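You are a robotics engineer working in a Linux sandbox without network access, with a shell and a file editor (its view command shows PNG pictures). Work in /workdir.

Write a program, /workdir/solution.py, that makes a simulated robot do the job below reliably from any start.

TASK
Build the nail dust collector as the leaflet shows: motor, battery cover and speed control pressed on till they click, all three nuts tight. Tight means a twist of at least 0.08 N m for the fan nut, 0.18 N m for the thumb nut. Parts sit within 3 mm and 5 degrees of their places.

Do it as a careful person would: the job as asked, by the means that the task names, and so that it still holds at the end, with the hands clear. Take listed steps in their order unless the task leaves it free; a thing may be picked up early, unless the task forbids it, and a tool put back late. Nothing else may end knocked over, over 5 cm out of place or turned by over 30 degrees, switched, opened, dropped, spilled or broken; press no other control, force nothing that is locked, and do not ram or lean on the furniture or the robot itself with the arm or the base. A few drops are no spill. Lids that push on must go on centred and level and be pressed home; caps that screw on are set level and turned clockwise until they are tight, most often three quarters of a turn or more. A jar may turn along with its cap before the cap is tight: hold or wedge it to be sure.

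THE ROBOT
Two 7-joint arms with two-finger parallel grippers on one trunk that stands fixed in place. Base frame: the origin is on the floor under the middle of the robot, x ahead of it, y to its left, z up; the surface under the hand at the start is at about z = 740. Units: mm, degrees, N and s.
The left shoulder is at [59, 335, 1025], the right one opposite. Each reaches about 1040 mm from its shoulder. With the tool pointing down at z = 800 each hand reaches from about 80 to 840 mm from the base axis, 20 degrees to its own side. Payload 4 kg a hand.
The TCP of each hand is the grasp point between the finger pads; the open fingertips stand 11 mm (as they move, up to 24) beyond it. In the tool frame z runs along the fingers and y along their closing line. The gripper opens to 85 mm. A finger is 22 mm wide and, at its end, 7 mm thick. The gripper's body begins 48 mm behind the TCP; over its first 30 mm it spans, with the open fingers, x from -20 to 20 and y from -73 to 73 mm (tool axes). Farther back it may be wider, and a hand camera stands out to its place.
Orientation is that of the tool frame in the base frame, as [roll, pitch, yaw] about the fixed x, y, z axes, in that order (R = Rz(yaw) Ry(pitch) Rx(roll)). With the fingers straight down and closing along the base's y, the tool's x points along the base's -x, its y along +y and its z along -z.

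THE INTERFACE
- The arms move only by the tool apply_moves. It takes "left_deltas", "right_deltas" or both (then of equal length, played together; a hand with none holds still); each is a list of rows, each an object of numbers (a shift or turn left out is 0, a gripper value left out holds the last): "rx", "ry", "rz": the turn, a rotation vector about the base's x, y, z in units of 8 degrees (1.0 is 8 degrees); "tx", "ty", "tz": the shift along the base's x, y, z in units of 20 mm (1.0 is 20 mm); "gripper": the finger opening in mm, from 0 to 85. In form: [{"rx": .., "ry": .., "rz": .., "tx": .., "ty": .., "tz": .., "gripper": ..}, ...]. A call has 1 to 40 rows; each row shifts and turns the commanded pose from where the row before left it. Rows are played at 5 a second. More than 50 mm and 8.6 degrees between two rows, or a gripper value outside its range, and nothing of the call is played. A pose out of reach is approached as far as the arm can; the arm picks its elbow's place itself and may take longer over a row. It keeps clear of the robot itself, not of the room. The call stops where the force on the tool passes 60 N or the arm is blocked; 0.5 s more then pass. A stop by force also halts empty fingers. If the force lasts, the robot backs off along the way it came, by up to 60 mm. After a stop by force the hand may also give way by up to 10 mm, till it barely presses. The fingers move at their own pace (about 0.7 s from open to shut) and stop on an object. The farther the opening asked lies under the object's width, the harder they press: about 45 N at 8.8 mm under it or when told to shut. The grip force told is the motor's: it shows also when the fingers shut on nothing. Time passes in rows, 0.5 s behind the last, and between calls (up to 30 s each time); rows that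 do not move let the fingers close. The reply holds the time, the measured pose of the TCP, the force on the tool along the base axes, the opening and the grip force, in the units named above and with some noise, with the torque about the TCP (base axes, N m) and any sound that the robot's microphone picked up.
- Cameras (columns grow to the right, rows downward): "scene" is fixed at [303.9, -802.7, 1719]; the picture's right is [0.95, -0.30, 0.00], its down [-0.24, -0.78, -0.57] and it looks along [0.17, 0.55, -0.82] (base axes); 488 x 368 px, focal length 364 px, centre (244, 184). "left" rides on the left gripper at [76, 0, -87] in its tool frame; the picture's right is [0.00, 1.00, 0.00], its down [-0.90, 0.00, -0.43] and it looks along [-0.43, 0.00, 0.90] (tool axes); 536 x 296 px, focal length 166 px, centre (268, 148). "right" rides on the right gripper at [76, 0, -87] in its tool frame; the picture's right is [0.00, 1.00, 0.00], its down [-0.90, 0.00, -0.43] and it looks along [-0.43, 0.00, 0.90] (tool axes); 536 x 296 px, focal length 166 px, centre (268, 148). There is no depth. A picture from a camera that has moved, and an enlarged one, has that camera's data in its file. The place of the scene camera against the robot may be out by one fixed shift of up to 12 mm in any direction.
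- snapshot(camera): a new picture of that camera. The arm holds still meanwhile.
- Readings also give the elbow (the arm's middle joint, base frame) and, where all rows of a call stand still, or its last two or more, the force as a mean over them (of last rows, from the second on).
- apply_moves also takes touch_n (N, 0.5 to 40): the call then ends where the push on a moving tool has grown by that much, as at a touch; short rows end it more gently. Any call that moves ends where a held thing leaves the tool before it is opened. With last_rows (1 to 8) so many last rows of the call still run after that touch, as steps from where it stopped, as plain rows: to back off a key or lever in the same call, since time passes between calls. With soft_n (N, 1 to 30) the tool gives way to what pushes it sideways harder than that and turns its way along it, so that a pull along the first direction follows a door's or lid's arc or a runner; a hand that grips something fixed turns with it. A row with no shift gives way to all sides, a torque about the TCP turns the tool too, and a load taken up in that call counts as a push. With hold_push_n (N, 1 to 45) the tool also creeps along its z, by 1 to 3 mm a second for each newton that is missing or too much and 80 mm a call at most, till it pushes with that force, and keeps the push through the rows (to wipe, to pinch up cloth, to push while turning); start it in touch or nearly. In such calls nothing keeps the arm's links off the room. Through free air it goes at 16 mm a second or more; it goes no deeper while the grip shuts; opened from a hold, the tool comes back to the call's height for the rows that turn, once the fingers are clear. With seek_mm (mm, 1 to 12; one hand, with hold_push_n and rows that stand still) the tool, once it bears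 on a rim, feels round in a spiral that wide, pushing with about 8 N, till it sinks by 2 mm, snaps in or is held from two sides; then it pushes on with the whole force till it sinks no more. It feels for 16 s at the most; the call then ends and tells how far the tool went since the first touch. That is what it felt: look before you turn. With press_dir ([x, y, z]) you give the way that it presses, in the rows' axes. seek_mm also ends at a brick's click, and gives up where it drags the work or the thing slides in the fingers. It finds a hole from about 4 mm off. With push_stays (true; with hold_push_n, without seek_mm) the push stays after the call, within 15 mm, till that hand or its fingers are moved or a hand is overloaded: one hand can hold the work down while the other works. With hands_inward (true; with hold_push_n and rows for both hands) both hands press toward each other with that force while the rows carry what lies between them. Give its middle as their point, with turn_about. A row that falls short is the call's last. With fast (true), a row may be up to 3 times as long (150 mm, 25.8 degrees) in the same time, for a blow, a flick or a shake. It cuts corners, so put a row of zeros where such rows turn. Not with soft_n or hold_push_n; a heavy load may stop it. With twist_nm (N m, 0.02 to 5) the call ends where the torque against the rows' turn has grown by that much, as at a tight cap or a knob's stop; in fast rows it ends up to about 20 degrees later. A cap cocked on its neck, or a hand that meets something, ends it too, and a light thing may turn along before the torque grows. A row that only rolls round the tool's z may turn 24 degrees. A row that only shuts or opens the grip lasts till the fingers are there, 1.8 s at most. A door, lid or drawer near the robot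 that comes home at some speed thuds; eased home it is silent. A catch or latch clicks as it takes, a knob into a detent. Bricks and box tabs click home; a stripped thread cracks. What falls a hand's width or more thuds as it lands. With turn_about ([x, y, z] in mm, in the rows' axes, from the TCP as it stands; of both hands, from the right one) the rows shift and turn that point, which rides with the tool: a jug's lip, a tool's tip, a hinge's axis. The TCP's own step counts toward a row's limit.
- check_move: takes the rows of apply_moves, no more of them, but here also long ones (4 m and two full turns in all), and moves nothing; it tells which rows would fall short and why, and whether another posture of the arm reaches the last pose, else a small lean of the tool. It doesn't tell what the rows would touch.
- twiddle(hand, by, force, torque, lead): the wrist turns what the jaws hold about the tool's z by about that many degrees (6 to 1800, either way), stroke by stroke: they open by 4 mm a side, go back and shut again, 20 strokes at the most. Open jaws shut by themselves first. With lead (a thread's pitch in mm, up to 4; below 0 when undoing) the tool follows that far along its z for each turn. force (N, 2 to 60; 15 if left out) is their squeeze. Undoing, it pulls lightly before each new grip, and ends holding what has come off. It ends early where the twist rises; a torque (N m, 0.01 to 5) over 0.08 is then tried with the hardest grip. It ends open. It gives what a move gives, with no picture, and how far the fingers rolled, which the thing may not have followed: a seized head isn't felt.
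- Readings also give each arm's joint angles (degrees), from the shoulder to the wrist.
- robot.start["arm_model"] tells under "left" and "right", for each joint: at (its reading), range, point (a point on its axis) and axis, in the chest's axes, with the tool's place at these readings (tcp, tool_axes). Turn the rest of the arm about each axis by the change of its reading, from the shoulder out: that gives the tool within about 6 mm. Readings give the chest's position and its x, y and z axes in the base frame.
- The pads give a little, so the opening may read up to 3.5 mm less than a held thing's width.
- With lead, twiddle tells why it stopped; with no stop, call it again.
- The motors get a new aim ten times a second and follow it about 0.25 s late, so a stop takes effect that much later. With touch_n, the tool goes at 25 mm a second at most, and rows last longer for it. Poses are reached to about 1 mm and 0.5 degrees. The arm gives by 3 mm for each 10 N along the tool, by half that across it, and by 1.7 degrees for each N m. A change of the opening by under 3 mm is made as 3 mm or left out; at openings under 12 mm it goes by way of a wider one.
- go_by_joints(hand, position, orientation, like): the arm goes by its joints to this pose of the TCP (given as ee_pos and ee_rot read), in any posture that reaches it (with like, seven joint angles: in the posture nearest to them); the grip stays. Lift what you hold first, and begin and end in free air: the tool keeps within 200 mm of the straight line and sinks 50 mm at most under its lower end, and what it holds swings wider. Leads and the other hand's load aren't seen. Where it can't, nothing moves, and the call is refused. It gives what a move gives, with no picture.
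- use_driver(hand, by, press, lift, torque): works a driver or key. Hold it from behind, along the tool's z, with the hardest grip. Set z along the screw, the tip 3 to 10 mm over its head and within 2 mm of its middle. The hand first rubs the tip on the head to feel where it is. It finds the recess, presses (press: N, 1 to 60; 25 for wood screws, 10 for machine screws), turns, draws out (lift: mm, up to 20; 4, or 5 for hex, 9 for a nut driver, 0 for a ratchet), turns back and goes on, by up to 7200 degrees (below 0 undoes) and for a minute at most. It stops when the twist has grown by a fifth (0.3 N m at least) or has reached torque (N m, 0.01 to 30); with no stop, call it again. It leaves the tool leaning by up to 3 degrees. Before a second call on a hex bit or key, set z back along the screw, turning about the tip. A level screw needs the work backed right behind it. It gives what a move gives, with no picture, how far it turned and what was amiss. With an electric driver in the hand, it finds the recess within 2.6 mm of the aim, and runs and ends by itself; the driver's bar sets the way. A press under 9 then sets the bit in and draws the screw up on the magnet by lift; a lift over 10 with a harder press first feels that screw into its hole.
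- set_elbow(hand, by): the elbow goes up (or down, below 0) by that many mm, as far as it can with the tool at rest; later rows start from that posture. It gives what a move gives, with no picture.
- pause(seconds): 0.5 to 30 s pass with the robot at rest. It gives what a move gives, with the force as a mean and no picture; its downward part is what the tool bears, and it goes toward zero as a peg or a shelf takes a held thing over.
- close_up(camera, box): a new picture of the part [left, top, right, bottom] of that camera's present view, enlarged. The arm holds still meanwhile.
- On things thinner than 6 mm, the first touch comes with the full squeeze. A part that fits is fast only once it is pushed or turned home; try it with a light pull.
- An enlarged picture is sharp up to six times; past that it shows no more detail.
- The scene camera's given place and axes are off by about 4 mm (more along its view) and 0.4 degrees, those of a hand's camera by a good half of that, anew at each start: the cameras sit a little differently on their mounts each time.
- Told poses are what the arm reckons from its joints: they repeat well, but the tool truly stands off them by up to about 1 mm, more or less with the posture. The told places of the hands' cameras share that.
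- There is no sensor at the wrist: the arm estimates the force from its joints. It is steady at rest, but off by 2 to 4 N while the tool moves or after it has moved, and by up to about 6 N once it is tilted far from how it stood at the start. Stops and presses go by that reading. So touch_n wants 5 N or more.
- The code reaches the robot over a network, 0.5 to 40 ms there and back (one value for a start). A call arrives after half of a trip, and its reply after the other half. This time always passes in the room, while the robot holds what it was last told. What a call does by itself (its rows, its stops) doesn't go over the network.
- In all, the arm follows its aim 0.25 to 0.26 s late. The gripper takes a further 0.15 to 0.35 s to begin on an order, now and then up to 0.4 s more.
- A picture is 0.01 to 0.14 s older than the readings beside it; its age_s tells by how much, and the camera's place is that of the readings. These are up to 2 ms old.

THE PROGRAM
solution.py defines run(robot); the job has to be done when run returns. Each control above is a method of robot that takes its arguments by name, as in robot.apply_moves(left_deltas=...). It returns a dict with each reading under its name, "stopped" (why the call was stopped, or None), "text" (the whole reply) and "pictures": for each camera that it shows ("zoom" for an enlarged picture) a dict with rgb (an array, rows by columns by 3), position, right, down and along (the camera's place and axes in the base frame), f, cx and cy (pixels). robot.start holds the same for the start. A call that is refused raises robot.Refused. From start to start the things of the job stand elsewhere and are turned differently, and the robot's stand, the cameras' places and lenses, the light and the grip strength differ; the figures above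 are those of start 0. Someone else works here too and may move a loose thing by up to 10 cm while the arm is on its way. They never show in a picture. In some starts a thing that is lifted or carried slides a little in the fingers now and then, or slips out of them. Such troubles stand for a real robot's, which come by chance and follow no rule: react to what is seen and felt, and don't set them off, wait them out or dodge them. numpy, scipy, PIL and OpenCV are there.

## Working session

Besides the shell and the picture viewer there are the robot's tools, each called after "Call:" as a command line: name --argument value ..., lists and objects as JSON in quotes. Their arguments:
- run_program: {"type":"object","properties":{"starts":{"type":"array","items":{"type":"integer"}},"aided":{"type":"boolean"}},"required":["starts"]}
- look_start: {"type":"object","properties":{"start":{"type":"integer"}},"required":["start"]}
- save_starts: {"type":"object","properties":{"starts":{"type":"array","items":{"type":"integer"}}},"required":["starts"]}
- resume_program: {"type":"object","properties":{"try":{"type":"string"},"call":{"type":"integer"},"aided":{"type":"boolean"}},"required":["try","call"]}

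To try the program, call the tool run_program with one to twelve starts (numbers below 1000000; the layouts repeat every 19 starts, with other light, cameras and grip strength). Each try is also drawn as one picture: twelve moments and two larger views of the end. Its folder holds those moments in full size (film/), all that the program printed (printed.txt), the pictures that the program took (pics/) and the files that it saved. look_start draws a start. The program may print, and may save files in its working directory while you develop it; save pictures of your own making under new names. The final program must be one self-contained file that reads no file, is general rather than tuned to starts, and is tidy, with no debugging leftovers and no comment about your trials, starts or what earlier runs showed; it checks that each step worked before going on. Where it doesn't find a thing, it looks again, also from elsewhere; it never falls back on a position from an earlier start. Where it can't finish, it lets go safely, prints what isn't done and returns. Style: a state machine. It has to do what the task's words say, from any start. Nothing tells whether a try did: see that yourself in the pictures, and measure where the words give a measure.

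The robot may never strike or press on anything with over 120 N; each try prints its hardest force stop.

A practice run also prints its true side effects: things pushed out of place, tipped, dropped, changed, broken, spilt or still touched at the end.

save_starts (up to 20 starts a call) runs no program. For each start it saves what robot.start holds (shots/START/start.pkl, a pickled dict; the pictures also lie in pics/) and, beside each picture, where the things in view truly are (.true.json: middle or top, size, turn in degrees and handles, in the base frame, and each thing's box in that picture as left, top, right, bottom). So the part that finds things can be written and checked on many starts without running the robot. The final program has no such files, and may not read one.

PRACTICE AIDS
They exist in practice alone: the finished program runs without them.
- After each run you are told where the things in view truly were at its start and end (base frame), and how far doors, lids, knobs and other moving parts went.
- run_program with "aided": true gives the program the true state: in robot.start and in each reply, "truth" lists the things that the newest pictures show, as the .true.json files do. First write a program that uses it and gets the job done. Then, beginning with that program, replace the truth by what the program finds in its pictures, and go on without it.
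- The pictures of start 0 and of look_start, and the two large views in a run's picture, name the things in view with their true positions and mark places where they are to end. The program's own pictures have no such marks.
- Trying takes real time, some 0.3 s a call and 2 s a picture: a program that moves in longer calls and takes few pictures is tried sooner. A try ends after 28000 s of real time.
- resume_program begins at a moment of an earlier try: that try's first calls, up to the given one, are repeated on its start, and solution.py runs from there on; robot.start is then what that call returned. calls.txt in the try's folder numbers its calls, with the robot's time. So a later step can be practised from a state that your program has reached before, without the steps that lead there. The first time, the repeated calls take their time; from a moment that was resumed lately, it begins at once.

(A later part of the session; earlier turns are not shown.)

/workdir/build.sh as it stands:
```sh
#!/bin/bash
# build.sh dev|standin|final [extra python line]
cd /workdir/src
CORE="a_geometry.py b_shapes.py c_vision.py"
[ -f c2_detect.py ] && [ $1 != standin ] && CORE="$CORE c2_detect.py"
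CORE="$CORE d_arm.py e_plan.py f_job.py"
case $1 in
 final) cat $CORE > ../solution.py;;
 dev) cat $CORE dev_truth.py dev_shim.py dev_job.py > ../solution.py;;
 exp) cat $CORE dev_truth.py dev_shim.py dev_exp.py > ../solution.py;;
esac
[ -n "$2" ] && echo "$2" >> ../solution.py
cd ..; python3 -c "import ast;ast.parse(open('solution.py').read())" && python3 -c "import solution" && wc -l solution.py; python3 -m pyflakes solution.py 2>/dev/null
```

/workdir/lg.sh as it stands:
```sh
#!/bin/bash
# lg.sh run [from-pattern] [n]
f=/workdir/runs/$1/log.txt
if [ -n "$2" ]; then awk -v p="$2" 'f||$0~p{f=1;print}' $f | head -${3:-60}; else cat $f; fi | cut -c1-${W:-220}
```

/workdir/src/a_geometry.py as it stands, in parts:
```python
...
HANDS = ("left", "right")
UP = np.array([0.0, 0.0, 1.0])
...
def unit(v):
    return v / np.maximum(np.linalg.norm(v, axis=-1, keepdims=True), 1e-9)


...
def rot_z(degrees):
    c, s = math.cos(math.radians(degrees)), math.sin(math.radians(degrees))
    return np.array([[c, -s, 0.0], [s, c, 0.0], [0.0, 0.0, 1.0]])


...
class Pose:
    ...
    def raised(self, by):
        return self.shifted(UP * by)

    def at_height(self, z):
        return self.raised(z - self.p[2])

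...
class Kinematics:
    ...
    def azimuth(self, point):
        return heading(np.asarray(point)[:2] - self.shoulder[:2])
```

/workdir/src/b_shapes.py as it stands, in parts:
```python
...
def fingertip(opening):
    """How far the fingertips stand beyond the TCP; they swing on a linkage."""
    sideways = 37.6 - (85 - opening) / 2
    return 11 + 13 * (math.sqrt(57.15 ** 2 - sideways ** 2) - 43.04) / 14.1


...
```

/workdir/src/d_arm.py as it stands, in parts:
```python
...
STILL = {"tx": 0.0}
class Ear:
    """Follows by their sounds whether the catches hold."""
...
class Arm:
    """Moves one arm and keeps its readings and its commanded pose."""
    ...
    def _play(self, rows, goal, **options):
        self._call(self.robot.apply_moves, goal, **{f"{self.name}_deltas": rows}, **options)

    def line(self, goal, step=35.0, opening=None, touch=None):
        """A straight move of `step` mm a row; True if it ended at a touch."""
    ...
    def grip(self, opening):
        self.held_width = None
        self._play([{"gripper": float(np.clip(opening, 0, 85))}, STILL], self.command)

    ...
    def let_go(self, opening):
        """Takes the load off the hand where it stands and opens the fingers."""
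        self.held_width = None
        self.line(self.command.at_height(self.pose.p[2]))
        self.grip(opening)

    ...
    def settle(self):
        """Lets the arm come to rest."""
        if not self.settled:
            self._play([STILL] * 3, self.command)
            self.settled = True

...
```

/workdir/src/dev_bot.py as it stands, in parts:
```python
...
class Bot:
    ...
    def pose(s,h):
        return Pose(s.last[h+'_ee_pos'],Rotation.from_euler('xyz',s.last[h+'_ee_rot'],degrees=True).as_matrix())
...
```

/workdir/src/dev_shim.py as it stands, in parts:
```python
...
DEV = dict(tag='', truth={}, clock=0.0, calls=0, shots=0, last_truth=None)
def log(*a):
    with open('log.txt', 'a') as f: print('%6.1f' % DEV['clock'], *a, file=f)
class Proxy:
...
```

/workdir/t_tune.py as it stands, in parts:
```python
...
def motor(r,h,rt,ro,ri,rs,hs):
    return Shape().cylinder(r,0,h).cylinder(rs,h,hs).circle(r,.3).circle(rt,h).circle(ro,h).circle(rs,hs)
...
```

```bash
cd /workdir && cat src/e_plan.py; cat src/dev_shim.py src/dev_job.py src/dev_truth.py
```

```text
# ----------------------------------------------------------------------------
# What is where, and how to move it
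# ----------------------------------------------------------------------------

class World:
    """What is known of the things on the table, and how many steps are done."""

    def __init__(self):
        self.known = []
        self.missed = []
        self.lost_at = None
        self.done = 0
        self.calibrated = False
        self.area = None

    @property
    def step(self):
        return STEPS[self.done]

    @property
    def housing(self):
        return self.first(HOUSING)

    @property
    def loose(self):
        return [thing for thing in self.known if thing.kind.width]

    def first(self, kind):
        return next((thing for thing in self.known if thing.kind is kind), None)

    def things(self, but=None):
        """All that is known, with the parts that are built in."""
        steps = STEPS[:self.done] if self.housing else ()
        built = [Thing(step.kind, self.housing.pose @ step.place) for step in steps]
        return [thing for thing in self.known + built if thing is not but]

    def lacking(self):
        """The kinds of the things that ought to be on the table and are not known, the largest first."""
        parts = [RACK] + [step.kind for step in STEPS[self.done:]] if self.calibrated else []
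        wanted = [HOUSING, LEAFLET] + sorted(parts, key=lambda kind: -kind.shape.radius)
        for thing in self.known:
            wanted.remove(thing.kind)
        return wanted

    def lose(self, thing):
        """Notes that a thing is not where it was thought to be."""
        if thing in self.known:
            self.known.remove(thing)
            self.missed.append(thing)
            self.lost_at = thing.pose.p

    def review(self, view, held=None):
        """Follows up the known things in a new view."""
        for thing in list(self.known):
            now = thing if thing is held else follow(view, thing, self.things(but=thing))
            if now is not thing:
                self.lose(thing)
                self.known += [now] if now else []

    def discover(self, views, least_support):
        """Looks in these views for what is lacking; where a thing was missed, only a sure match counts."""
        for kind in self.lacking():
            doubtful = [thing for thing in self.missed if thing.kind is kind and least_support < SURE]
            found = detect(views, kind, self.things() + doubtful, least_support)
            self.known += [found.thing] if found else []
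        if not self.lacking():
            self.lost_at = None

    def free_spots(self, part):
        """Points amid the things' first places, with the room that the part would have there."""
        low, high = self.area.min_bound, self.area.max_bound
        spots = vec(*itertools.product(np.arange(low[0], high[0], 25), np.arange(low[1], high[1], 25)))
        spots = spots[(spots @ self.area.equations[:, :2].T + self.area.equations[:, 2]).max(1) < -25]
        clouds = np.vstack([thing.cloud[:, :2] for thing in self.things(but=part)])
        room = np.linalg.norm(spots[:, None] - clouds, axis=2).min(1)
        points = level(spots, TABLE + 1)
        inside = [t.shape.distance(t.pose.inverse()(points)) < 0 for t in self.things(but=part)]
        room[np.any(inside, 0)] = 0
        return spots, room - np.linalg.norm(part.shape.cloud[:, :2], axis=1).max()


class Grasp(Pose):
    """The tool's pose in a part's frame, and the width that the fingers close on."""

    def __init__(self, p, R, width):
        super().__init__(p, R)
        self.width, self.opening = width, round(width + 12)


@dataclass(eq=False)
class Move:
    """One arm takes a part to a goal.

    The goal of a final move is in the housing's frame; any other sets the part
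    down where it can be taken better or is out of the way.
    """
    arm: Arm
    part: Thing
    grasp: Grasp
    goal: Pose
    final: bool
    score: float


STROKE = 288.0


def clears_table(tool, opening):
    cloud = hand_shape(round(opening)).cloud
    return np.all(tool(cloud)[:, 2] > TABLE + np.where(cloud[:, 2] < -40, 10.0, 1.3))


def room_for(arm, tool, opening, things):
    """The gap that the hand has at this pose; under zero if it cannot be there."""
    if not arm.kinematics.reaches(tool) or not clears_table(tool, opening):
        return -math.inf
    return Body(hand_shape(opening), tool).gap(things, 14.0)


def ease(arm, tool):
    """A preference for an elbow that is not folded up and a wrist that is not wound round."""
    q = next(arm.kinematics.postures(tool))
    return -max(q[3] - 115, 0) / 4 - abs(q[4]) / 60 - abs(q[6]) / 100


def upright_grasp(width, tips, spin):
    return Grasp((0, 0, tips + fingertip(width)), tool_down(spin), width)


def leaning_grasp(width, tips, spin, lean, aside, depth):
    """A grasp with the part's axis `depth` up the finger pads and `aside` of their middle."""
    R = tool_down(spin, lean)
    on_pad = vec(-np.sign(lean) * aside, 0, fingertip(width) - depth)
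    return Grasp(vec(0, 0, tips + 6) - R @ on_pad, R, width)


def plan_final(world, arm, part, pose):
    """The best move that takes the part from this pose straight to its place, or None."""
    if pose.tilt > 10:
        return None
    step, kind, things = world.step, part.kind, world.things(but=part)

    def rated(tool, opening, least):
        room = room_for(arm, tool, opening, things)
        return room + ease(arm, tool) if room >= least else -math.inf

    grasps = [upright_grasp(kind.width, kind.tips, spin) for spin in kind.spins]
    take, grasp = max(((rated(pose @ g, g.opening, 2.0), g) for g in grasps), key=lambda pair: pair[0])
    place = world.housing.pose @ step.place
    spins = kind.spins
    if step.screws:
        spins = [arm.kinematics.azimuth(place.p) + STROKE / 2 - (place @ grasp).yaw]
    put, spin = max((rated(place @ upright(0, 0, step.rest, spin) @ grasp, grasp.opening - 6, 0.0), spin)
                    for spin in spins)
    if take + put == -math.inf:
        return None
    return Move(arm, part, grasp, step.place @ upright(0, 0, 0, spin), True, take + put / 4)


def possible_grasps(arm, part, things, to_stand):
    """The grasps that the arm can take, leaning if need be, with their scores, the best first."""
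    kind, found = part.kind, []
    alone = [Body(kind.shape, Pose())]
    holds = [(kind.width, kind.tips)] + ([kind.stem] if kind.stem and not to_stand else [])
    leans = range(-130, 131, 5) if part.pose.tilt > 45 else range(-40, 41, 8)
    for hold, spin, lean in itertools.product(holds, kind.spins, leans):
        _, slant, downward = (part.pose.R @ tool_down(spin, lean))[2]
        if abs(slant) > 0.3 or downward > -0.7:
            continue
        for aside, depth in ((0, 9), (3, 7), (6, 5), (0, 5)):
            grasp = leaning_grasp(*hold, spin, lean, aside, depth) if lean else upright_grasp(*hold, spin)
            tool = part.pose @ grasp
            if not all(clears_table(t, grasp.width) for t in [tool] + [grasp.raised(TABLE)] * to_stand):
                continue
            room = room_for(arm, tool, grasp.opening, things)
            if room >= 2.0 and Body(hand_shape(grasp.opening), grasp).gap(alone) > 0.8:
                steepest = max(180 - tool.tilt, abs(lean) * to_stand)
                drawback = steepest / 8 + 10 * abs(slant) + 8 * (hold is kind.stem)
                found.append((room + ease(arm, tool) + depth / 3 - drawback, grasp))
                break
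            if room < -6 or not lean:
                break
    return sorted(found, key=lambda pair: -pair[0])


def plan_set_down(world, arm, part, grasps, attitude, onward):
    """The best move that rests the part in that attitude on a free spot, or None.

    `onward` rates what can be done with it from there, or gives None.
    """
    if not grasps:
        return None
    things, place = world.things(but=part), (world.housing or part).pose.p
    spots, rooms = world.free_spots(part)
    merit = np.minimum(rooms, 70) - 0.05 * (np.linalg.norm(spots - part.pose.p[:2], axis=1)
                                            + np.linalg.norm(spots - place[:2], axis=1))
    moves, tried = [], []
    for index in np.argsort(-merit):
        if rooms[index] < 5 or any(norm(spots[index] - spot) < 40 for spot in tried):
            continue
        tried.append(spots[index])
        options = []
        for (score, grasp), yaw in itertools.product(grasps[:4], range(0, 360, 30)):
            goal = upright(*spots[index], 0, yaw) @ attitude
            room = room_for(arm, goal @ grasp, grasp.opening, things)
            if room >= 6.0 and arm.kinematics.reaches((goal @ grasp).raised(70)):
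                options.append(Move(arm, part, grasp, goal, False, score + room + ease(arm, goal @ grasp)))
        best = max(options, key=lambda move: move.score, default=None)
        prospect = onward(best.goal) if best else None
        if prospect is not None:
            best.score += prospect + merit[index] / 10
            moves.append(best)
        if len(moves) == 3:
            break
    return max(moves, key=lambda move: move.score, default=None)


def plan_standing(world, arms, arm, part):
    """Stands the part where a final move can start."""
    def onward(pose):
        moves = [plan_final(world, other, part, pose) for other in arms]
        return max((move.score for move in moves if move), default=None)

    grasps = possible_grasps(arm, part, world.things(but=part), True)
    return plan_set_down(world, arm, part, grasps, upright(0, 0, TABLE), onward)


def plan_shifting(world, arms, arm, part):
    """Brings a lying part out to where it can be stood up."""
    def onward(pose):
        grasps = [possible_grasps(other, Thing(part.kind, pose), things, True) for other in arms]
        return max((found[0][0] for found in grasps if found), default=None)

    things = world.things(but=part)
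    attitude = Pose(UP * part.pose.p[2], part.pose.R)
    return plan_set_down(world, arm, part, possible_grasps(arm, part, things, False), attitude, onward)


def plan_clearing(world, arms, arm, part):
    """Takes a neighbour that is in the way of the part to a free spot."""
    def onward(pose):
        return 0.0 if norm(pose.p - part.pose.p) > 170 else None

    for other in sorted(world.loose, key=lambda thing: norm(thing.pose.p - part.pose.p))[1:4]:
        rest = [thing for thing in world.things(but=part) if thing is not other]
        if any(possible_grasps(any_arm, part, rest, False) for any_arm in arms):
            grasps = possible_grasps(arm, other, world.things(but=other), True)
            move = plan_set_down(world, arm, other, grasps, upright(0, 0, TABLE), onward)
            if move:
                return move
    return None


def plan_move(world, arms, last_arm):
    """The next move for the present step, or None."""
    pairs = [(arm, part) for part in world.loose if part.kind is world.step.kind for arm in arms]
    for plan in (lambda arm, part: plan_final(world, arm, part, part.pose),
                 functools.partial(plan_standing, world, arms),
                 functools.partial(plan_shifting, world, arms),
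                 functools.partial(plan_clearing, world, arms)):
        moves = [move for move in itertools.starmap(plan, pairs) if move]
        if moves:
            return max(moves, key=lambda move: move.score + 2 * (move.arm is last_arm))
    return None


# ---- dev shim ----
import pickle, time as _time
np.set_printoptions(precision=1, suppress=True, linewidth=200)
DEV = dict(tag='', truth={}, clock=0.0, calls=0, shots=0, last_truth=None)
def log(*a):
    with open('log.txt', 'a') as f: print('%6.1f' % DEV['clock'], *a, file=f)
class Proxy:
    def __init__(s, robot):
        s._r = robot; s.start = robot.start; s.Refused = robot.Refused
    def __getattr__(s, name):
        fn = getattr(s._r, name)
        def call(**kw):
            DEV['calls'] += 1
            try: o = fn(**kw)
            except s._r.Refused as e:
                log('   #%d' % DEV['calls'], name, 'REFUSED', str(e)[:300]); raise
            if 'truth' in o and name in ('close_up', 'snapshot'): DEV['last_truth'] = o['truth']; DEV.setdefault('recent', []).extend(o['truth'])
            if 'clock' in o: DEV['clock'] = o['clock']
            if name in ('close_up', 'snapshot'): return o
            h = kw.get('hand') or ('left' if 'left_deltas' in kw else 'right')
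            rows = kw.get(h + '_deltas')
            d = ''
            if rows:
                t = [sum(r.get(k, 0) for r in rows) * u for k, u in (('tx', 20), ('ty', 20), ('tz', 20), ('rz', 8))]
                d = '%dr d(%.1f %.1f %.1f rz%.0f)' % (len(rows), *t) + (' g%.0f' % rows[0]['gripper'] if 'gripper' in rows[0] else '')
            opt = {k: v for k, v in kw.items() if 'deltas' not in k and k not in ('hand', 'position', 'orientation', 'like')}
            heard = [l for l in o['text'].splitlines() if l.startswith('heard')]
            R = Rotation.from_euler('xyz', o[h + '_ee_rot'], True).as_matrix()
            log('   #%d' % DEV['calls'], h[0], name[:5], d, opt or '', '->', np.array(o[h + '_ee_pos']), 'yaw %.1f ln %.1f' % (heading(R[:, 0]), 180 - Pose(R=R).tilt), 'F', np.array(o[h + '_ft_force']), 'Mz %.2f' % o[h + '_wrist_torque'][2],
                'w %.1f/%.0f' % (o[h + '_width'], o[h + '_finger_force']), ('q' + str(np.round(o[h + '_joint angles']).astype(int))) if name != 'apply_moves' else '', 'STOP:' + str(o['stopped'])[:70] if o.get('stopped') else '', *heard,
                'REACH' if 'out of reach' in o['text'] else '')
            return o
        return call
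_view_init = View.__init__
def _recording_init(self, picture, lens, position, opening):
    _view_init(self, picture, lens, position, opening)
    truth = list({(t['name'], tuple(t['centre'])): t for t in DEV.pop('recent', [])}.values())
    self.truth = truth
    hand = getattr(lens, 'hand', '')
    pic = dict(picture); pic['rgb'] = cv2.imencode('.png', np.asarray(pic['rgb']))[1].tobytes()
    with open('shots.pks', 'ab') as f:
        pickle.dump(dict(hand=hand, tag=DEV['tag'], pic=pic, pos=np.array(position), width=opening, truth=truth, mount=(lens.mount.p, lens.mount.R), call=DEV['calls'], n=DEV['shots'], extra=DEV.get('extra')), f)
    self.n = DEV['shots']; DEV['shots'] += 1
View.__init__ = _recording_init
_arm_init = Arm.__init__
def _named_init(self, robot, name, ear):
    _arm_init(self, robot, name, ear); self.lens.hand = name
Arm.__init__ = _named_init


# ---- dev: logging of the job ----
import traceback, os
_fit, _calibrate = fit, calibrate
def _truth_near(view, kind, pose):
    c = [t for t in getattr(view, 'truth', []) if NAMES.get(t['name']) is kind]
    mid = pose(kind.shape.cloud.max(0) / 2 + kind.shape.cloud.min(0) / 2)
    return min(c, key=lambda t: norm(vec(*t['centre']) - mid), default=None), mid
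def fit(views, body, others, play, frame=None):
    f = _fit(views, body, others, play, frame)
    if DEV.get('quiet'): return f
    kind = getattr(body, 'kind', None); ref = frame or body.pose
    d = ref.inverse() @ f.pose @ body.pose.inverse() @ ref
    t, mid = _truth_near(views[0], kind, f.pose) if kind else (None, None)
    log('  FIT', 'inhand' if frame else '', kind.name if kind else '?', 'v%d' % views[0].n, 'sup %.2f seen %.2f' % (f.support, f.seen), 'd', d.p.round(2).tolist(), to_rotvec(d.R).round(1).tolist(), 'at', f.pose.p, 'yaw %.1f' % f.pose.yaw,
        ('| truth-fit %s tilt %s yaw %s z %s' % ((vec(*t['centre']) - mid).round(1).tolist(), t['tilt'], t['yaw'], t['foot_top_z'])) if t else '')
    with open('fits.pks', 'ab') as o:
        pickle.dump(dict(n=views[0].n, kind=kind.name, pose=(body.pose.p, body.pose.R), play=play, frame=None if frame is None else (frame.p, frame.R), out=(f.pose.p, f.pose.R), support=f.support, seen=f.seen, tag=DEV['tag'],
                         others=[(x.kind.name, x.pose.p, x.pose.R) for x in others]), o)
    return f
def calibrate(views, housing, others):
    DEV['quiet'] = True; f = _calibrate(views, housing, others); DEV['quiet'] = False
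    d = CAMERA.inverse() @ views[0].lens.mount
    log('  CALIB sup %.2f' % f.support, f.pose.p, 'yaw %.2f' % f.pose.yaw, 'mount', d.p.round(2).tolist(), to_rotvec(d.R).round(2).tolist()); return f
def _wrap_state(name):
    fn = getattr(Job, name)
    def state(self):
        DEV['tag'] = '%s %d' % (name, self.world.done); DEV['job'] = self
        log('==', name.upper(), self.world.done, STEPS[self.world.done].kind.name if self.world.done < len(STEPS) else '')
        if DEV['clock'] > DEV.get('limit', 3000) and name != 'finish': self.reason = 'dev time limit'; return State.FINISH
        if self.world.done >= DEV.get('stop_after', 99) and name == 'plan': return State.FINISH
        t0 = _time.process_time()
        try: out = fn(self)
        except Trouble as e:
            log('!! TROUBLE', type(e).__name__, e); raise
        if name == 'plan' and self.move:
            m = self.move; log('  MOVE', m.arm.name, m.part.kind.name, 'final' if m.final else 'to %s' % m.goal.p, 'from', m.part.pose.p, 'lean %.0f > %.0f' % (180 - (m.part.pose @ m.grasp).tilt, 180 - (m.goal @ m.grasp).tilt), 'w', m.grasp.width, 'cpu %.1f' % (_time.process_time() - t0))
        return out
    setattr(Job, name, state)
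for _s in State:
    if _s is not State.END: _wrap_state(_s.name.lower())
def _logged(name):
    fn = getattr(World, name)
    def logged(self, views, arg=None):
        before = list(self.known); t0 = _time.process_time(); DEV['quiet'] = True
        V = views if isinstance(views, list) else [views]; lack = self.lacking()
        if name == 'review' or lack:
            with open('stock.pks', 'ab') as o:
                pickle.dump(dict(what=name, views=[v.n for v in V], done=self.done, known=[(x.kind.name, x.pose.p, x.pose.R) for x in self.known], arg=self.known.index(arg) if isinstance(arg, Thing) else arg, tag=DEV['tag']), o)
        fn(self, views, arg); DEV['quiet'] = False
        def told(t):
            tr, mid = None, None
            c = [_truth_near(v, t.kind, t.pose) for v in V]; c = [(norm((vec(*a['centre']) - m)[:2]), a['tilt']) for a, m in c if a]
            return '%s(%.0f,%.0f,t%.0f|%s)' % (t.kind.name, *t.pose.p[:2], t.pose.tilt, 'e%.0f t%d' % min(c) if c else '-')
        gone, new = [told(t) for t in before if t not in self.known], [told(t) for t in self.known if t not in before]
        if name == 'review' or lack:
            log('  ' + name.upper(), '' if name == 'review' else arg, ['v%d' % v.n for v in V], *(['GONE'] + gone if gone else []), *(['NEW'] + new if new else []), *(['LACK'] + [k.name for k in self.lacking()] if self.lacking() else []), 'cpu %.1f' % (_time.process_time() - t0))
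    setattr(World, name, logged)
_logged('review'); _logged('discover')
_has_slid = Job.has_slid
def _logged_slid(self):
    first = self.first_seat; seats = []; fn = self.seat_in_hand
    self.seat_in_hand = lambda: seats.append(fn()) or seats[-1]
    try: out = _has_slid(self)
    finally: del self.seat_in_hand
    d = seats[0] @ first.inverse()
    log('  SLIDE', self.move.part.kind.name, out, d.p.round(2).tolist(), to_rotvec(d.R).round(1).tolist()); return out
Job.has_slid = _logged_slid
def run(robot):
    job = Job(Proxy(robot))
    try: job.run()
    except Exception:
        log(traceback.format_exc()); print(traceback.format_exc()[-600:])
    log('END', job.world.done)
NAMES={'collector housing':HOUSING,'battery rack':RACK,'fan motor':MOTOR,'fan wheel':FAN,'fan nut':FAN_NUT,'battery':BATTERY,'battery cover':COVER,'speed control':KNOB,'pleated filter':FILTER,'top grille':GRILLE,'thumb nut':THUMB_NUT,'wrist pad':PAD}
def true_pose(t):
    k=NAMES[t['name']]; c=vec(*t['centre']); z=t['foot_top_z'][0]
    if k is HOUSING: return Pose(vec(c[0],c[1],TABLE)+rot_z(t['yaw']+90)@vec(25,35,0),rot_z(t['yaw']+90))
    if k in (MOTOR,BATTERY) and t['tilt']>60:
        R=rot_z(t['yaw'])@rot_y(90); return Pose(vec(c[0],c[1],TABLE+k.width/2)-R[:,2]*t['size'][2]/2,R)
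    return upright(c[0],c[1],z,t['yaw']+(90 if k is COVER else 0))
```

```bash
cd /workdir && cat v/snaps.py; python3 v/snaps.py 2>&1 | cut -c1-200 | tail -50
```

```text
import sys,glob,re
for f in sorted(glob.glob('runs/02[23]_start*/log.txt')):
    L=open(f).read().splitlines()
    for i,l in enumerate(L):
        if '== PRESS' in l:
            rows=[]
            for m in L[i-1:i+14]:
                if '==' in m and 'PRESS' not in m: break
                g=re.search(r'-> \[\s*([\d.-]+)\s+([\d.-]+)\s+([\d.-]+)\s*\].*F \[\s*([\d.-]+)\s+([\d.-]+)\s+([\d.-]+)\s*\]',m)
                if g: rows.append('%s/%.0f%s'%(g.group(3),float(g.group(6)),'*'+m.split('heard:')[1] if 'heard' in m else ''))
            print(f[5:16],l.split('PRESS')[1][:14],' '.join(rows[:6]),rows[-2:] if len(rows)>6 else '')
022_start14  0 fan motor 777.8/1 777.5/20 776.1/31* snap  
023_start1/  0 fan motor 778.3/-0 778.1/19 775.5/32* snap  775.5/3 
023_start10  0 fan motor 779.9/-1 777.3/19 777./31 775.9/46 775.9/47 775.8/47 ['775.8/53', '776.1/2']
023_start10  0 fan motor 777.7/-0 777.5/19 777.3/31 775.9/44 775.9/48 775.8/47 ['775.8/53', '776.1/2']
023_start10  0 fan motor 780.2/-2 777.5/19 777.3/31 775.9/43 775.8/46 775.8/46 ['775.8/52', '776./2']
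023_start10  0 fan motor 777.8/-1 777.6/20 777.4/31 776./45 776./46 776./47 ['776./52', '776.2/2']
023_start10  0 fan motor 778.2/-0 778./20 777.9/30 775.8/44 775.8/47 775.8/47 ['775.7/53', '776./3']
023_start10  0 fan motor 777.7/0 777.5/20 777.4/33 775.8/46 775.8/47 775.8/47 ['775.7/52', '776./3']
023_start10  0 fan motor 777.7/-0 777.5/19 777.3/31 775.8/45* snap  776./2* pop  
023_start2/  0 fan motor 778.1/2 777.9/19 777.8/32 775.8/44* snap  776./2* pop  
023_start6/  0 fan motor 778.8/4 778.6/19 778.5/32 775.8/45* snap  775.9/1 
023_start6/  6 battery cov 824.5/2 824.1/20 823.2/31* snap  823.2/3 
023_start6/  7 speed contr 810.6/1 809.4/20* snap  809.5/3 
023_start7/  0 fan motor 777.8/1 777.5/19 776.4/32 776.4/44 776.4/47 776.4/47 ['776.4/54', '776.8/3']
023_start7/  0 fan motor 777.8/2 777.6/19 776.5/31 776.5/45 776.5/46 776.5/46 ['776.5/54', '776.9/1']
023_start7/  0 fan motor 778.3/-0 778./19 776.7/31 776.7/43 776.7/46 776.7/46 ['776.7/52', '776.6/3']
023_start7/  0 fan motor 778.3/2 778./19 776.5/31 776.4/45 776.4/46 776.4/46 ['776.4/53', '776.6/2']
023_start7/  0 fan motor 778.3/2 778.1/19 776.6/32 776.5/44 776.5/47 776.5/48 ['776.5/52', '776.9/3']
023_start7/  0 fan motor 778.1/1 777.8/19 776.6/32 776.6/44 776.6/47 776.6/47 ['776.6/53', '776.9/2']
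023_start7/  0 fan motor 778.2/1 777.9/19 776.6/31 776.6/44 776.6/47 776.6/47 ['776.6/53', '776.8/3']
023_start7/  0 fan motor 778.2/2 778./19 776.5/32 776.5/44 776.5/47 776.5/47 ['776.5/52', '776.9/1']
023_start7/  0 fan motor 778.4/1 778./19 776.5/31 776.4/44 776.4/46 776.4/46 ['776.4/53', '776.8/2']
023_start7/  0 fan motor 781./0 778.3/19 776.5/32 776.5/43 776.5/47 776.5/47 ['776.5/53', '776.9/1']
023_start7/  0 fan motor 778./0 777.7/19 776.5/31 776.5/44 776.5/47 776.5/47 ['776.5/53', '776.5/2']
023_start7/  0 fan motor 778.4/2 778.2/19 776.5/32 776.5/44 776.5/46 776.5/46 ['776.5/54', '776.8/2']
```

```bash
cd /workdir
cat > src/dev_exp.py <<'E'


def run(robot):
    r = Proxy(robot); ear = Ear(); hand = DEV.get('hand') or min(HANDS, key=lambda h: robot.start[h + '_ee_pos'][2]); arm = Arm(r, hand, ear); ear.latched = False
    def truth(tag):
        o = r.snapshot(camera=hand)
        log('TRUTH', tag, [(t['name'], t['centre'], t['foot_top_z'], t['tilt']) for t in o['truth'] if t['name'] in ('fan motor', 'collector housing')], [l for l in o['text'].splitlines() if 'heard' in l])
    truth('touch')
    arm.let_go(42); arm.settle(); truth('open')
    top = arm.pose.p[2] - fingertip(36) - 8 + 18 + fingertip(14)
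    arm.line(arm.command.at_height(top + 8), step=10); arm.grip(14); truth('shut')
    arm.line(arm.command.at_height(top - 6), step=2.5, touch=6)
    d = unit(-UP - 0.35 * rot_z(arm.kinematics.azimuth(arm.pose.p))[:, 0])
    for f in (14, 20, 26, 32, 38, 45):
        arm._play([STILL] * 6, arm.command, hold_push_n=f, press_dir=d.tolist())
    truth('tamped'); arm._play([STILL] * 7, arm.command, hold_push_n=3, press_dir=d.tolist()); truth('relaxed')
    arm.line(arm.command.raised(20), step=5); truth('end')
E
./build.sh exp; grep -n "PRESS" -B2 runs/023_start10/log.txt | head -4 | cut -c1-200
```

```text
1837 solution.py
171- 243.7    #148 l apply 2r d(0.9 0.6 -4.0 rz0)  -> [ 540.3 -115.2  785.1] yaw -45.0 ln 0.4 F [-1.3  0.9 -1.7] Mz 0.08 w 36.0/38   
172- 245.3    #149 l apply 6r d(0.0 0.0 -14.6 rz0) {'touch_n': 7} -> [ 540.1 -115.7  779.9] yaw -45.0 ln 0.3 F [-1.  -1.1 -0.9] Mz -0.04 w 36.0/38  STOP:stopped in row 5 (left hand): the force on the 
173: 245.3 == PRESS 0 fan motor
--
```

Call:
resume_program --try "023_start7" --call 95 --aided true

```text
start 7: the program ran to its end; ended at 208 s after 20 calls; force stops 0; side effects: none; picture: runs/025_start7/film.png
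truly, at the start (base frame, mm): fan wheel middle [457.0, 352.0, 748.0], turned 109.0 degrees; battery middle [703.0, -149.0, 772.0], turned -11.0 degrees; battery middle [756.0, -105.0, 772.0], turned 128.0 degrees; battery middle [579.0, -367.0, 772.0], turned -47.0 degrees; pleated filter middle [490.0, -181.0, 752.0], turned -94.0 degrees; pleated filter middle [465.0, -300.0, 752.0], turned -84.0 degrees; top grille middle [654.0, 312.0, 748.0], turned 0.0 degrees; wrist pad middle [807.0, -372.0, 755.0], turned 27.0 degrees; fan motor middle [450.0, 223.0, 758.0], turned 46.0 degrees; fan nut middle [407.0, 124.0, 746.0], turned -34.0 degrees; battery cover middle [598.0, -293.0, 756.0], turned -178.0 degrees; speed control middle [392.0, -91.0, 748.0], turned -140.0 degrees; thumb nut middle [390.0, 59.0, 746.0], turned -113.0 degrees; thumb nut middle [450.0, -375.0, 746.0], turned 52.0 degrees; collector housing middle [565.0, -1.0, 788.0], turned -90.0 degrees; battery rack middle [655.0, -210.0, 751.0], turned -90.0 degrees
truly, at the end (base frame, mm): fan wheel middle [457.0, 352.0, 748.0], turned 109.0 degrees; battery middle [703.0, -149.0, 772.0], turned -11.0 degrees; battery middle [756.0, -105.0, 772.0], turned 128.0 degrees; battery middle [579.0, -367.0, 772.0], turned -47.0 degrees; pleated filter middle [490.0, -181.0, 752.0], turned -94.0 degrees; pleated filter middle [465.0, -300.0, 752.0], turned -84.0 degrees; top grille middle [654.0, 312.0, 748.0], turned 0.0 degrees; wrist pad middle [807.0, -372.0, 755.0], turned 27.0 degrees; fan motor middle [590.0, 34.0, 768.0], turned -30.0 degrees; fan nut middle [407.0, 124.0, 746.0], turned -34.0 degrees; battery cover middle [598.0, -293.0, 756.0], turned -178.0 degrees; speed control middle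 [392.0, -91.0, 748.0], turned -140.0 degrees; thumb nut middle [390.0, 59.0, 746.0], turned -113.0 degrees; thumb nut middle [450.0, -375.0, 746.0], turned 52.0 degrees; collector housing middle [565.0, -1.0, 788.0], turned -90.0 degrees; battery rack middle [655.0, -210.0, 751.0], turned -90.0 degrees
```

```bash
cd /workdir && W=230 ./lg.sh 025_start7
```

```text
   0.0 TRUTH touch [('fan motor', [590.0, 34.0, 769.0], [747.0, 791.0], 0), ('collector housing', [565.0, -1.0, 788.0], [740.0, 837.0], 0)] []
 188.2    #2 l apply 1r d(0.0 0.0 0.0 rz0)  -> [590.2  33.3 777.6] yaw -44.8 ln 0.1 F [ 0.  -0.8  0.7] Mz 0.24 w 35.5/31   
 189.5    #3 l apply 2r d(0.0 0.0 0.0 rz0) g42  -> [590.2  33.4 777.6] yaw -44.8 ln 0.0 F [ 0.  -0.8  0.6] Mz 0.24 w 42.5/0   
 190.6    #4 l apply 3r d(0.0 0.0 0.0 rz0)  -> [590.2  33.4 777.6] yaw -44.8 ln 0.0 F [-0.1 -0.7  0.6] Mz 0.23 w 42.5/0   
 190.6 TRUTH open [('fan motor', [590.0, 34.0, 769.0], [747.0, 791.0], 0), ('collector housing', [565.0, -1.0, 788.0], [740.0, 837.0], 0)] []
 191.6    #6 l apply 2r d(0.0 0.0 19.4 rz0)  -> [589.9  33.3 797.7] yaw -44.8 ln 0.1 F [ 0.3 -0.6  1.5] Mz 0.08 w 42.9/0   
 193.1    #7 l apply 2r d(0.0 0.0 0.0 rz0) g14  -> [589.9  33.2 797.7] yaw -44.8 ln 0.1 F [ 0.3 -0.6  1.4] Mz 0.10 w 13.7/0   
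 193.1 TRUTH shut [('fan motor', [590.0, 34.0, 769.0], [747.0, 791.0], 0), ('collector housing', [565.0, -1.0, 788.0], [740.0, 837.0], 0)] []
 194.9    #9 l apply 6r d(0.0 0.0 -14.0 rz0) {'touch_n': 6} -> [590.   33.6 790. ] yaw -44.8 ln 0.0 F [-0.6 -1.   1.5] Mz 0.15 w 13.7/0  STOP:stopped in row 6 (left hand): the force on the tool changed by as much 
 196.6    #10 l apply 6r d(0.0 0.0 0.0 rz0) {'hold_push_n': 14, 'press_dir': [-0.2883486262190004, 0.16120320367677327, -0.9438583563660174]} -> [589.7  33.6 789.8] yaw -44.8 ln 0.5 F [-1.5 -0.5 15.2] Mz 0.12 w 13.7/0   
 198.3    #11 l apply 6r d(0.0 0.0 0.0 rz0) {'hold_push_n': 20, 'press_dir': [-0.2883486262190004, 0.16120320367677327, -0.9438583563660174]} -> [589.3  33.8 788.9] yaw -44.8 ln 0.8 F [ 0.6 -1.  21. ] Mz 0.14 w 13.7/1   heard: sna
 200.0    #12 l apply 6r d(0.0 0.0 0.0 rz0) {'hold_push_n': 26, 'press_dir': [-0.2883486262190004, 0.16120320367677327, -0.9438583563660174]} -> [589.2  33.7 788.9] yaw -44.8 ln 0.9 F [ 0.4 -0.6 27.6] Mz 0.12 w 14.0/2   
 201.7    #13 l apply 6r d(0.0 0.0 0.0 rz0) {'hold_push_n': 32, 'press_dir': [-0.2883486262190004, 0.16120320367677327, -0.9438583563660174]} -> [589.1  33.8 788.9] yaw -44.8 ln 1.1 F [ 0.4 -1.4 34. ] Mz 0.14 w 14.0/1   
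 203.4    #14 l apply 6r d(0.0 0.0 0.0 rz0) {'hold_push_n': 38, 'press_dir': [-0.2883486262190004, 0.16120320367677327, -0.9438583563660174]} -> [588.9  33.7 788.8] yaw -44.8 ln 1.3 F [-0.1 -0.4 40.7] Mz 0.13 w 14.4/3   
 205.1    #15 l apply 6r d(0.0 0.0 0.0 rz0) {'hold_push_n': 45, 'press_dir': [-0.2883486262190004, 0.16120320367677327, -0.9438583563660174]} -> [588.8  33.7 788.8] yaw -44.8 ln 1.5 F [-0.8 -0.8 47.4] Mz 0.15 w 14.8/3   
 205.1 TRUTH tamped [('fan motor', [590.0, 34.0, 768.0], [746.0, 790.0], 0), ('collector housing', [565.0, -1.0, 788.0], [740.0, 837.0], 0)] []
 207.1    #17 l apply 7r d(0.0 0.0 0.0 rz0) {'hold_push_n': 3, 'press_dir': [-0.2883486262190004, 0.16120320367677327, -0.9438583563660174]} -> [589.5  33.7 789. ] yaw -44.8 ln 0.2 F [ 1.9 -0.7  3.2] Mz 0.10 w 13.7/0   
 207.1 TRUTH relaxed [('fan motor', [590.0, 34.0, 768.0], [746.0, 790.0], 0), ('collector housing', [565.0, -1.0, 788.0], [740.0, 837.0], 0)] []
 208.4    #19 l apply 4r d(0.0 0.0 20.0 rz0)  -> [589.3  32.9 807.3] yaw -44.8 ln 0.1 F [ 1.9 -1.3  0.4] Mz 0.16 w 13.7/0   
 208.4 TRUTH end [('fan motor', [590.0, 34.0, 768.0], [746.0, 790.0], 0), ('collector housing', [565.0, -1.0, 788.0], [740.0, 837.0], 0)] []
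```

```bash
cd /workdir
grep -n "battery" runs/023_start6/log.txt | grep -v "^.*== " | grep -n "FIT\|MOVE\|TROUBLE\|NEW" | cut -c1-190 | head -60; cat sh.py
```

```text
1:30:  99.7   DISCOVER 0.55 ['v0', 'v1', 'v2', 'v3'] NEW grille(603,158,t0|e1 t0) wrist pad(428,-498,t0|e0 t0) filter(538,-293,t0|e0 t0) filter(358,-333,t0|e2 t0) battery rack(653,-310,t0|e2
2:374: 541.9   MOVE right battery final from [ 614.  -491.4  740. ] lean 0 > 0 w 18 cpu 0.7
3:388: 557.2   FIT  battery v56 sup 0.78 seen 0.92 d [1.14, 0.62, 0.0] [0.0, 0.0, 0.0] at [ 615.2 -490.8  740. ] yaw -0.5 | truth-fit [-0.2, -0.2, 0.0] tilt 0 yaw 0.0 z [740.0, 805.0]
4:393: 562.4   FIT inhand battery v57 sup 0.78 seen 0.68 d [-0.67, -0.14, 0.2] [0.0, 0.2, -0.0] at [ 614.9 -490.8  739.8] yaw -0.3 | truth-fit [0.3, -0.3, 1.2] tilt 0 yaw 0.0 z [740.0, 805.0
5:403: 571.0   FIT inhand battery v59 sup 0.84 seen 0.68 d [-0.05, -0.13, 0.8] [0.0, 0.1, 0.0] at [ 638.2 -189.2  799.3] yaw 30.3 | truth-fit [-0.2, 0.3, -0.3] tilt 0 yaw 29.0 z [799.0, 864.
7:416: 583.0   FIT  battery v61 sup 0.90 seen 0.50 d [0.5, -0.27, 0.0] [0.0, 0.0, -0.0] at [ 638.9 -189.4  745. ] yaw 30.3 | truth-fit [0.1, 0.4, 0.0] tilt 0 yaw 29.0 z [745.0, 810.0]
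8:418: 583.0   MOVE right battery final from [ 431.2 -164.1  740. ] lean 0 > 0 w 18 cpu 0.5
9:430: 592.3   FIT  battery v64 sup 0.79 seen 0.92 d [1.25, 0.18, 0.0] [0.0, 0.0, 0.0] at [ 432.5 -163.9  740. ] yaw -0.5 | truth-fit [-0.5, -0.1, 0.0] tilt 0 yaw 101.0 z [740.0, 805.0]
10:435: 597.4   FIT inhand battery v65 sup 0.80 seen 0.66 d [0.07, 0.18, -0.36] [0.0, 0.2, -0.0] at [ 432.7 -164.   740.4] yaw -0.4 | truth-fit [-0.7, -0.0, 0.6] tilt 0 yaw 102.0 z [740.0, 8
12:448: 606.4   DISCOVER 0.55 ['v66'] NEW battery(488,-234,t90|e0 t90) cpu 0.2
13:450: 606.4   MOVE right battery final from [ 691.9 -123.8  740. ] lean 0 > 0 w 18 cpu 0.2
14:462: 617.3   FIT  battery v69 sup 0.90 seen 0.91 d [2.05, -0.19, 0.0] [0.0, 0.0, 0.0] at [ 694. -124.  740.] yaw -0.5 | truth-fit [0.0, 0.0, 0.0] tilt 0 yaw -7.0 z [740.0, 805.0]
15:467: 622.3   FIT inhand battery v70 sup 0.87 seen 0.66 d [-0.52, 0.24, 0.18] [0.0, 0.4, -0.0] at [ 693.8 -123.7  739.8] yaw -0.5 | truth-fit [0.3, -0.2, 1.2] tilt 0 yaw -7.0 z [740.0, 805
16:477: 630.7   FIT inhand battery v72 sup 0.85 seen 0.66 d [-0.14, 0.11, -0.03] [0.0, 0.2, -0.0] at [ 614.7 -188.6  800. ] yaw 0.4 | truth-fit [-0.6, -0.2, -0.0] tilt 0 yaw -8.0 z [800.0, 8
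18:490: 642.8   FIT  battery v74 sup 0.90 seen 0.50 d [-0.01, -0.28, 0.0] [0.0, 0.0, -0.0] at [ 614.6 -189.8  745. ] yaw 0.3 | truth-fit [0.4, -0.2, 0.0] tilt 0 yaw -9.0 z [745.0, 810.0]
19:492: 642.8 !! TROUBLE Trouble there was no room to take the battery
21:499: 650.1   DISCOVER 0.55 ['v75'] NEW battery(459,-178,t90|e1 t90) cpu 0.2
22:501: 650.1   MOVE right battery to [370.  -2. 749.] from [ 458.6 -177.9  749. ] lean 15 > 15 w 18 cpu 3.3
23:510: 664.0   FIT  battery v78 sup 0.78 seen 0.76 d [0.0, 0.87, -0.26] [-0.1, 0.0, -0.0] at [ 459.3 -177.3  749. ] yaw -65.4 | truth-fit [0.5, -0.1, 0.0] tilt 90 yaw 26.0 z [738.0, 760.0]
24:515: 669.1   FIT inhand battery v79 sup 0.83 seen 0.62 d [0.72, 0.08, 0.22] [0.0, -3.5, 0.0] at [ 459.5 -177.9  745. ] yaw -63.5 | truth-fit [0.3, 0.5, 2.0] tilt 90 yaw 26.0 z [738.0, 759
25:526: 681.5   FIT inhand battery v81 sup 0.83 seen 0.62 d [0.74, 0.02, 0.27] [0.0, -3.5, 0.0] at [369.3  -2.5 767.3] yaw -123.8 | truth-fit [0.5, 0.1, 1.8] tilt 90 yaw -35.0 z [761.0, 782.
27:536: 696.8   MOVE left battery to [370.  -2. 740.] from [370.  -2. 749.] lean 15 > 75 w 18 cpu 2.7
28:545: 705.9   FIT  battery v83 sup 0.82 seen 0.92 d [0.0, 0.06, -0.06] [0.3, -0.0, 0.0] at [370.1  -2.  749. ] yaw -125.4 | truth-fit [0.8, -0.5, 0.0] tilt 90 yaw -34.0 z [738.0, 759.0]
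29:550: 711.0   FIT inhand battery v84 sup 0.78 seen 0.66 d [0.02, 0.06, -0.01] [-0.0, 0.3, -0.0] at [370.   -2.1 748.7] yaw -104.0 | truth-fit [0.9, -0.4, 0.1] tilt 90 yaw -34.0 z [738.0, 7
30:562: 730.4   FIT inhand battery v86 sup 0.80 seen 0.65 d [-0.43, -0.04, 0.56] [-0.0, 0.4, 0.0] at [370.7  -1.5 762. ] yaw 59.9 | truth-fit [-0.5, -0.3, 1.0] tilt 0 yaw -132.0 z [762.0, 82
32:573: 749.2   MOVE right battery final from [370.  -2. 740.] lean 0 > 0 w 18 cpu 0.3
33:585: 759.5   FIT  battery v89 sup 0.83 seen 0.91 d [0.64, -0.47, 0.0] [0.0, 0.0, 0.0] at [370.7  -1.7 740. ] yaw 60.0 | truth-fit [0.3, -0.3, 0.0] tilt 0 yaw -132.0 z [740.0, 805.0]
34:590: 764.4   FIT inhand battery v90 sup 0.82 seen 0.67 d [0.06, -0.11, -0.43] [0.0, -0.1, 0.0] at [371.   -1.9 740.4] yaw 59.9 | truth-fit [0.0, -0.1, 0.6] tilt 0 yaw -132.0 z [740.0, 805
41:617: 804.8   DISCOVER 0.55 ['v91', 'v92', 'v93', 'v94', 'v95'] NEW battery(369,-5,t0|e3 t0) cpu 0.7
42:619: 804.8   MOVE right battery final from [368.5  -4.6 740. ] lean 0 > 0 w 18 cpu 0.3
43:631: 816.9   FIT  battery v98 sup 0.82 seen 0.92 d [2.58, -0.4, 0.0] [0.0, 0.0, 0.0] at [371.1  -5.  740. ] yaw -0.5 | truth-fit [-0.1, -0.0, 0.0] tilt 0 yaw -118.0 z [740.0, 805.0]
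44:636: 822.0   FIT inhand battery v99 sup 0.83 seen 0.67 d [0.16, -0.17, -0.23] [-0.0, 0.0, 0.0] at [371.3  -4.9 740.2] yaw -0.6 | truth-fit [-0.2, -0.2, 0.8] tilt 0 yaw -118.0 z [740.0, 80
45:646: 830.5   FIT inhand battery v101 sup 0.72 seen 0.66 d [0.76, 0.04, -2.05] [0.0, 3.8, 0.0] at [ 596.8 -189.2  802.1] yaw -44.9 | truth-fit [-3.6, 0.2, -2.1] tilt 0 yaw -162.0 z [800.0,
47:659: 842.6   FIT  battery v103 sup 0.91 seen 0.50 d [-0.64, -0.02, -0.0] [0.0, 0.0, -0.0] at [ 590.3 -188.9  745. ] yaw -44.7 | truth-fit [-0.3, -0.1, 0.0] tilt 0 yaw -162.0 z [745.0, 810
48:661: 842.6   MOVE right battery cover final from [ 738.7 -561.2  740. ] lean 0 > 0 w 34 cpu 0.0
49:669: 849.6   FIT  battery cover v105 sup 0.95 seen 0.57 d [0.69, -0.11, 0.0] [0.0, 0.0, -1.0] at [ 739.1 -561.8  740. ] yaw -45.4 | truth-fit [-0.1, 0.8, -0.5] tilt 0 yaw -136.0 z [740.0,
50:674: 854.7   FIT inhand battery cover v106 sup 0.93 seen 0.42 d [-0.15, -0.04, 0.19] [0.0, -0.2, 0.0] at [ 738.9 -561.8  739.8] yaw -45.3 | truth-fit [0.1, -0.2, 0.7] tilt 0 yaw -135.0 z 
51:684: 863.8   FIT inhand battery cover v108 sup 0.82 seen 0.42 d [0.08, -0.08, -0.22] [0.0, -0.1, -0.0] at [ 614.1 -189.3  821.7] yaw 0.1 | truth-fit [-0.2, 0.2, -0.2] tilt 0 yaw -90.0 z [
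53:701: 879.9   FIT  battery cover v110 sup 0.88 seen 0.50 d [0.12, -0.18, 0.0] [0.0, 0.0, 0.1] at [ 614.7 -189.7  782. ] yaw 0.5 | truth-fit [0.3, -0.3, 0.5] tilt 0 yaw -90.0 z [782.0, 815.
# sh.py cols scale run:n,n,n ...  -> v/a.png with the recorded fits drawn
from dv import *
KINDS={k.name:k for k in (HOUSING,RACK,LEAFLET,MOTOR,FAN,FAN_NUT,BATTERY,COVER,KNOB,FILTER,GRILLE,THUMB_NUT,PAD)}
def pks(path):
    out=[]
    if not os.path.exists(path): return out
    with open(path,'rb') as f:
        while True:
            try: out.append(pickle.load(f))
            except EOFError: return out
def shot(s):
    pic=dict(s['pic']); pic['rgb']=cv2.imdecode(np.frombuffer(pic['rgb'],np.uint8),1)
    L=Lens(); L.mount=Pose(*s['mount']); L.hand=s['hand']; v=View(pic,L,s['pos'],s['width']); v.n=s['n']; v.truth=s['truth']; v.tag=s['tag']; return v
if __name__=='__main__':
    ims=[]
    for a in sys.argv[3:]:
        run,ns=a.split(':'); S=pks(f'runs/{run}/shots.pks'); F={f['n']:f for f in pks(f'runs/{run}/fits.pks')}
        for n in ns.split(','):
            raw=n.endswith('r'); n=int(n.rstrip('r')); v=shot(S[n]); f=F.get(n); sc=296/v.rgb.shape[0]
            im=cv2.resize(v.rgb,None,fx=sc,fy=sc,interpolation=cv2.INTER_AREA)
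            if f and not raw: im=draw(v,Body(KINDS[f['kind']].shape,Pose(*f['out'])),[Body(KINDS[k].shape,Pose(p,R)) for k,p,R in f['others']],sc,im)
            ims.append(text(im,'%s v%d %s %s'%(run[4:],n,v.tag,'%.2f'%f['support'] if f else '')))
    mont(ims,'v/a.png',int(sys.argv[1]),float(sys.argv[2]))
```

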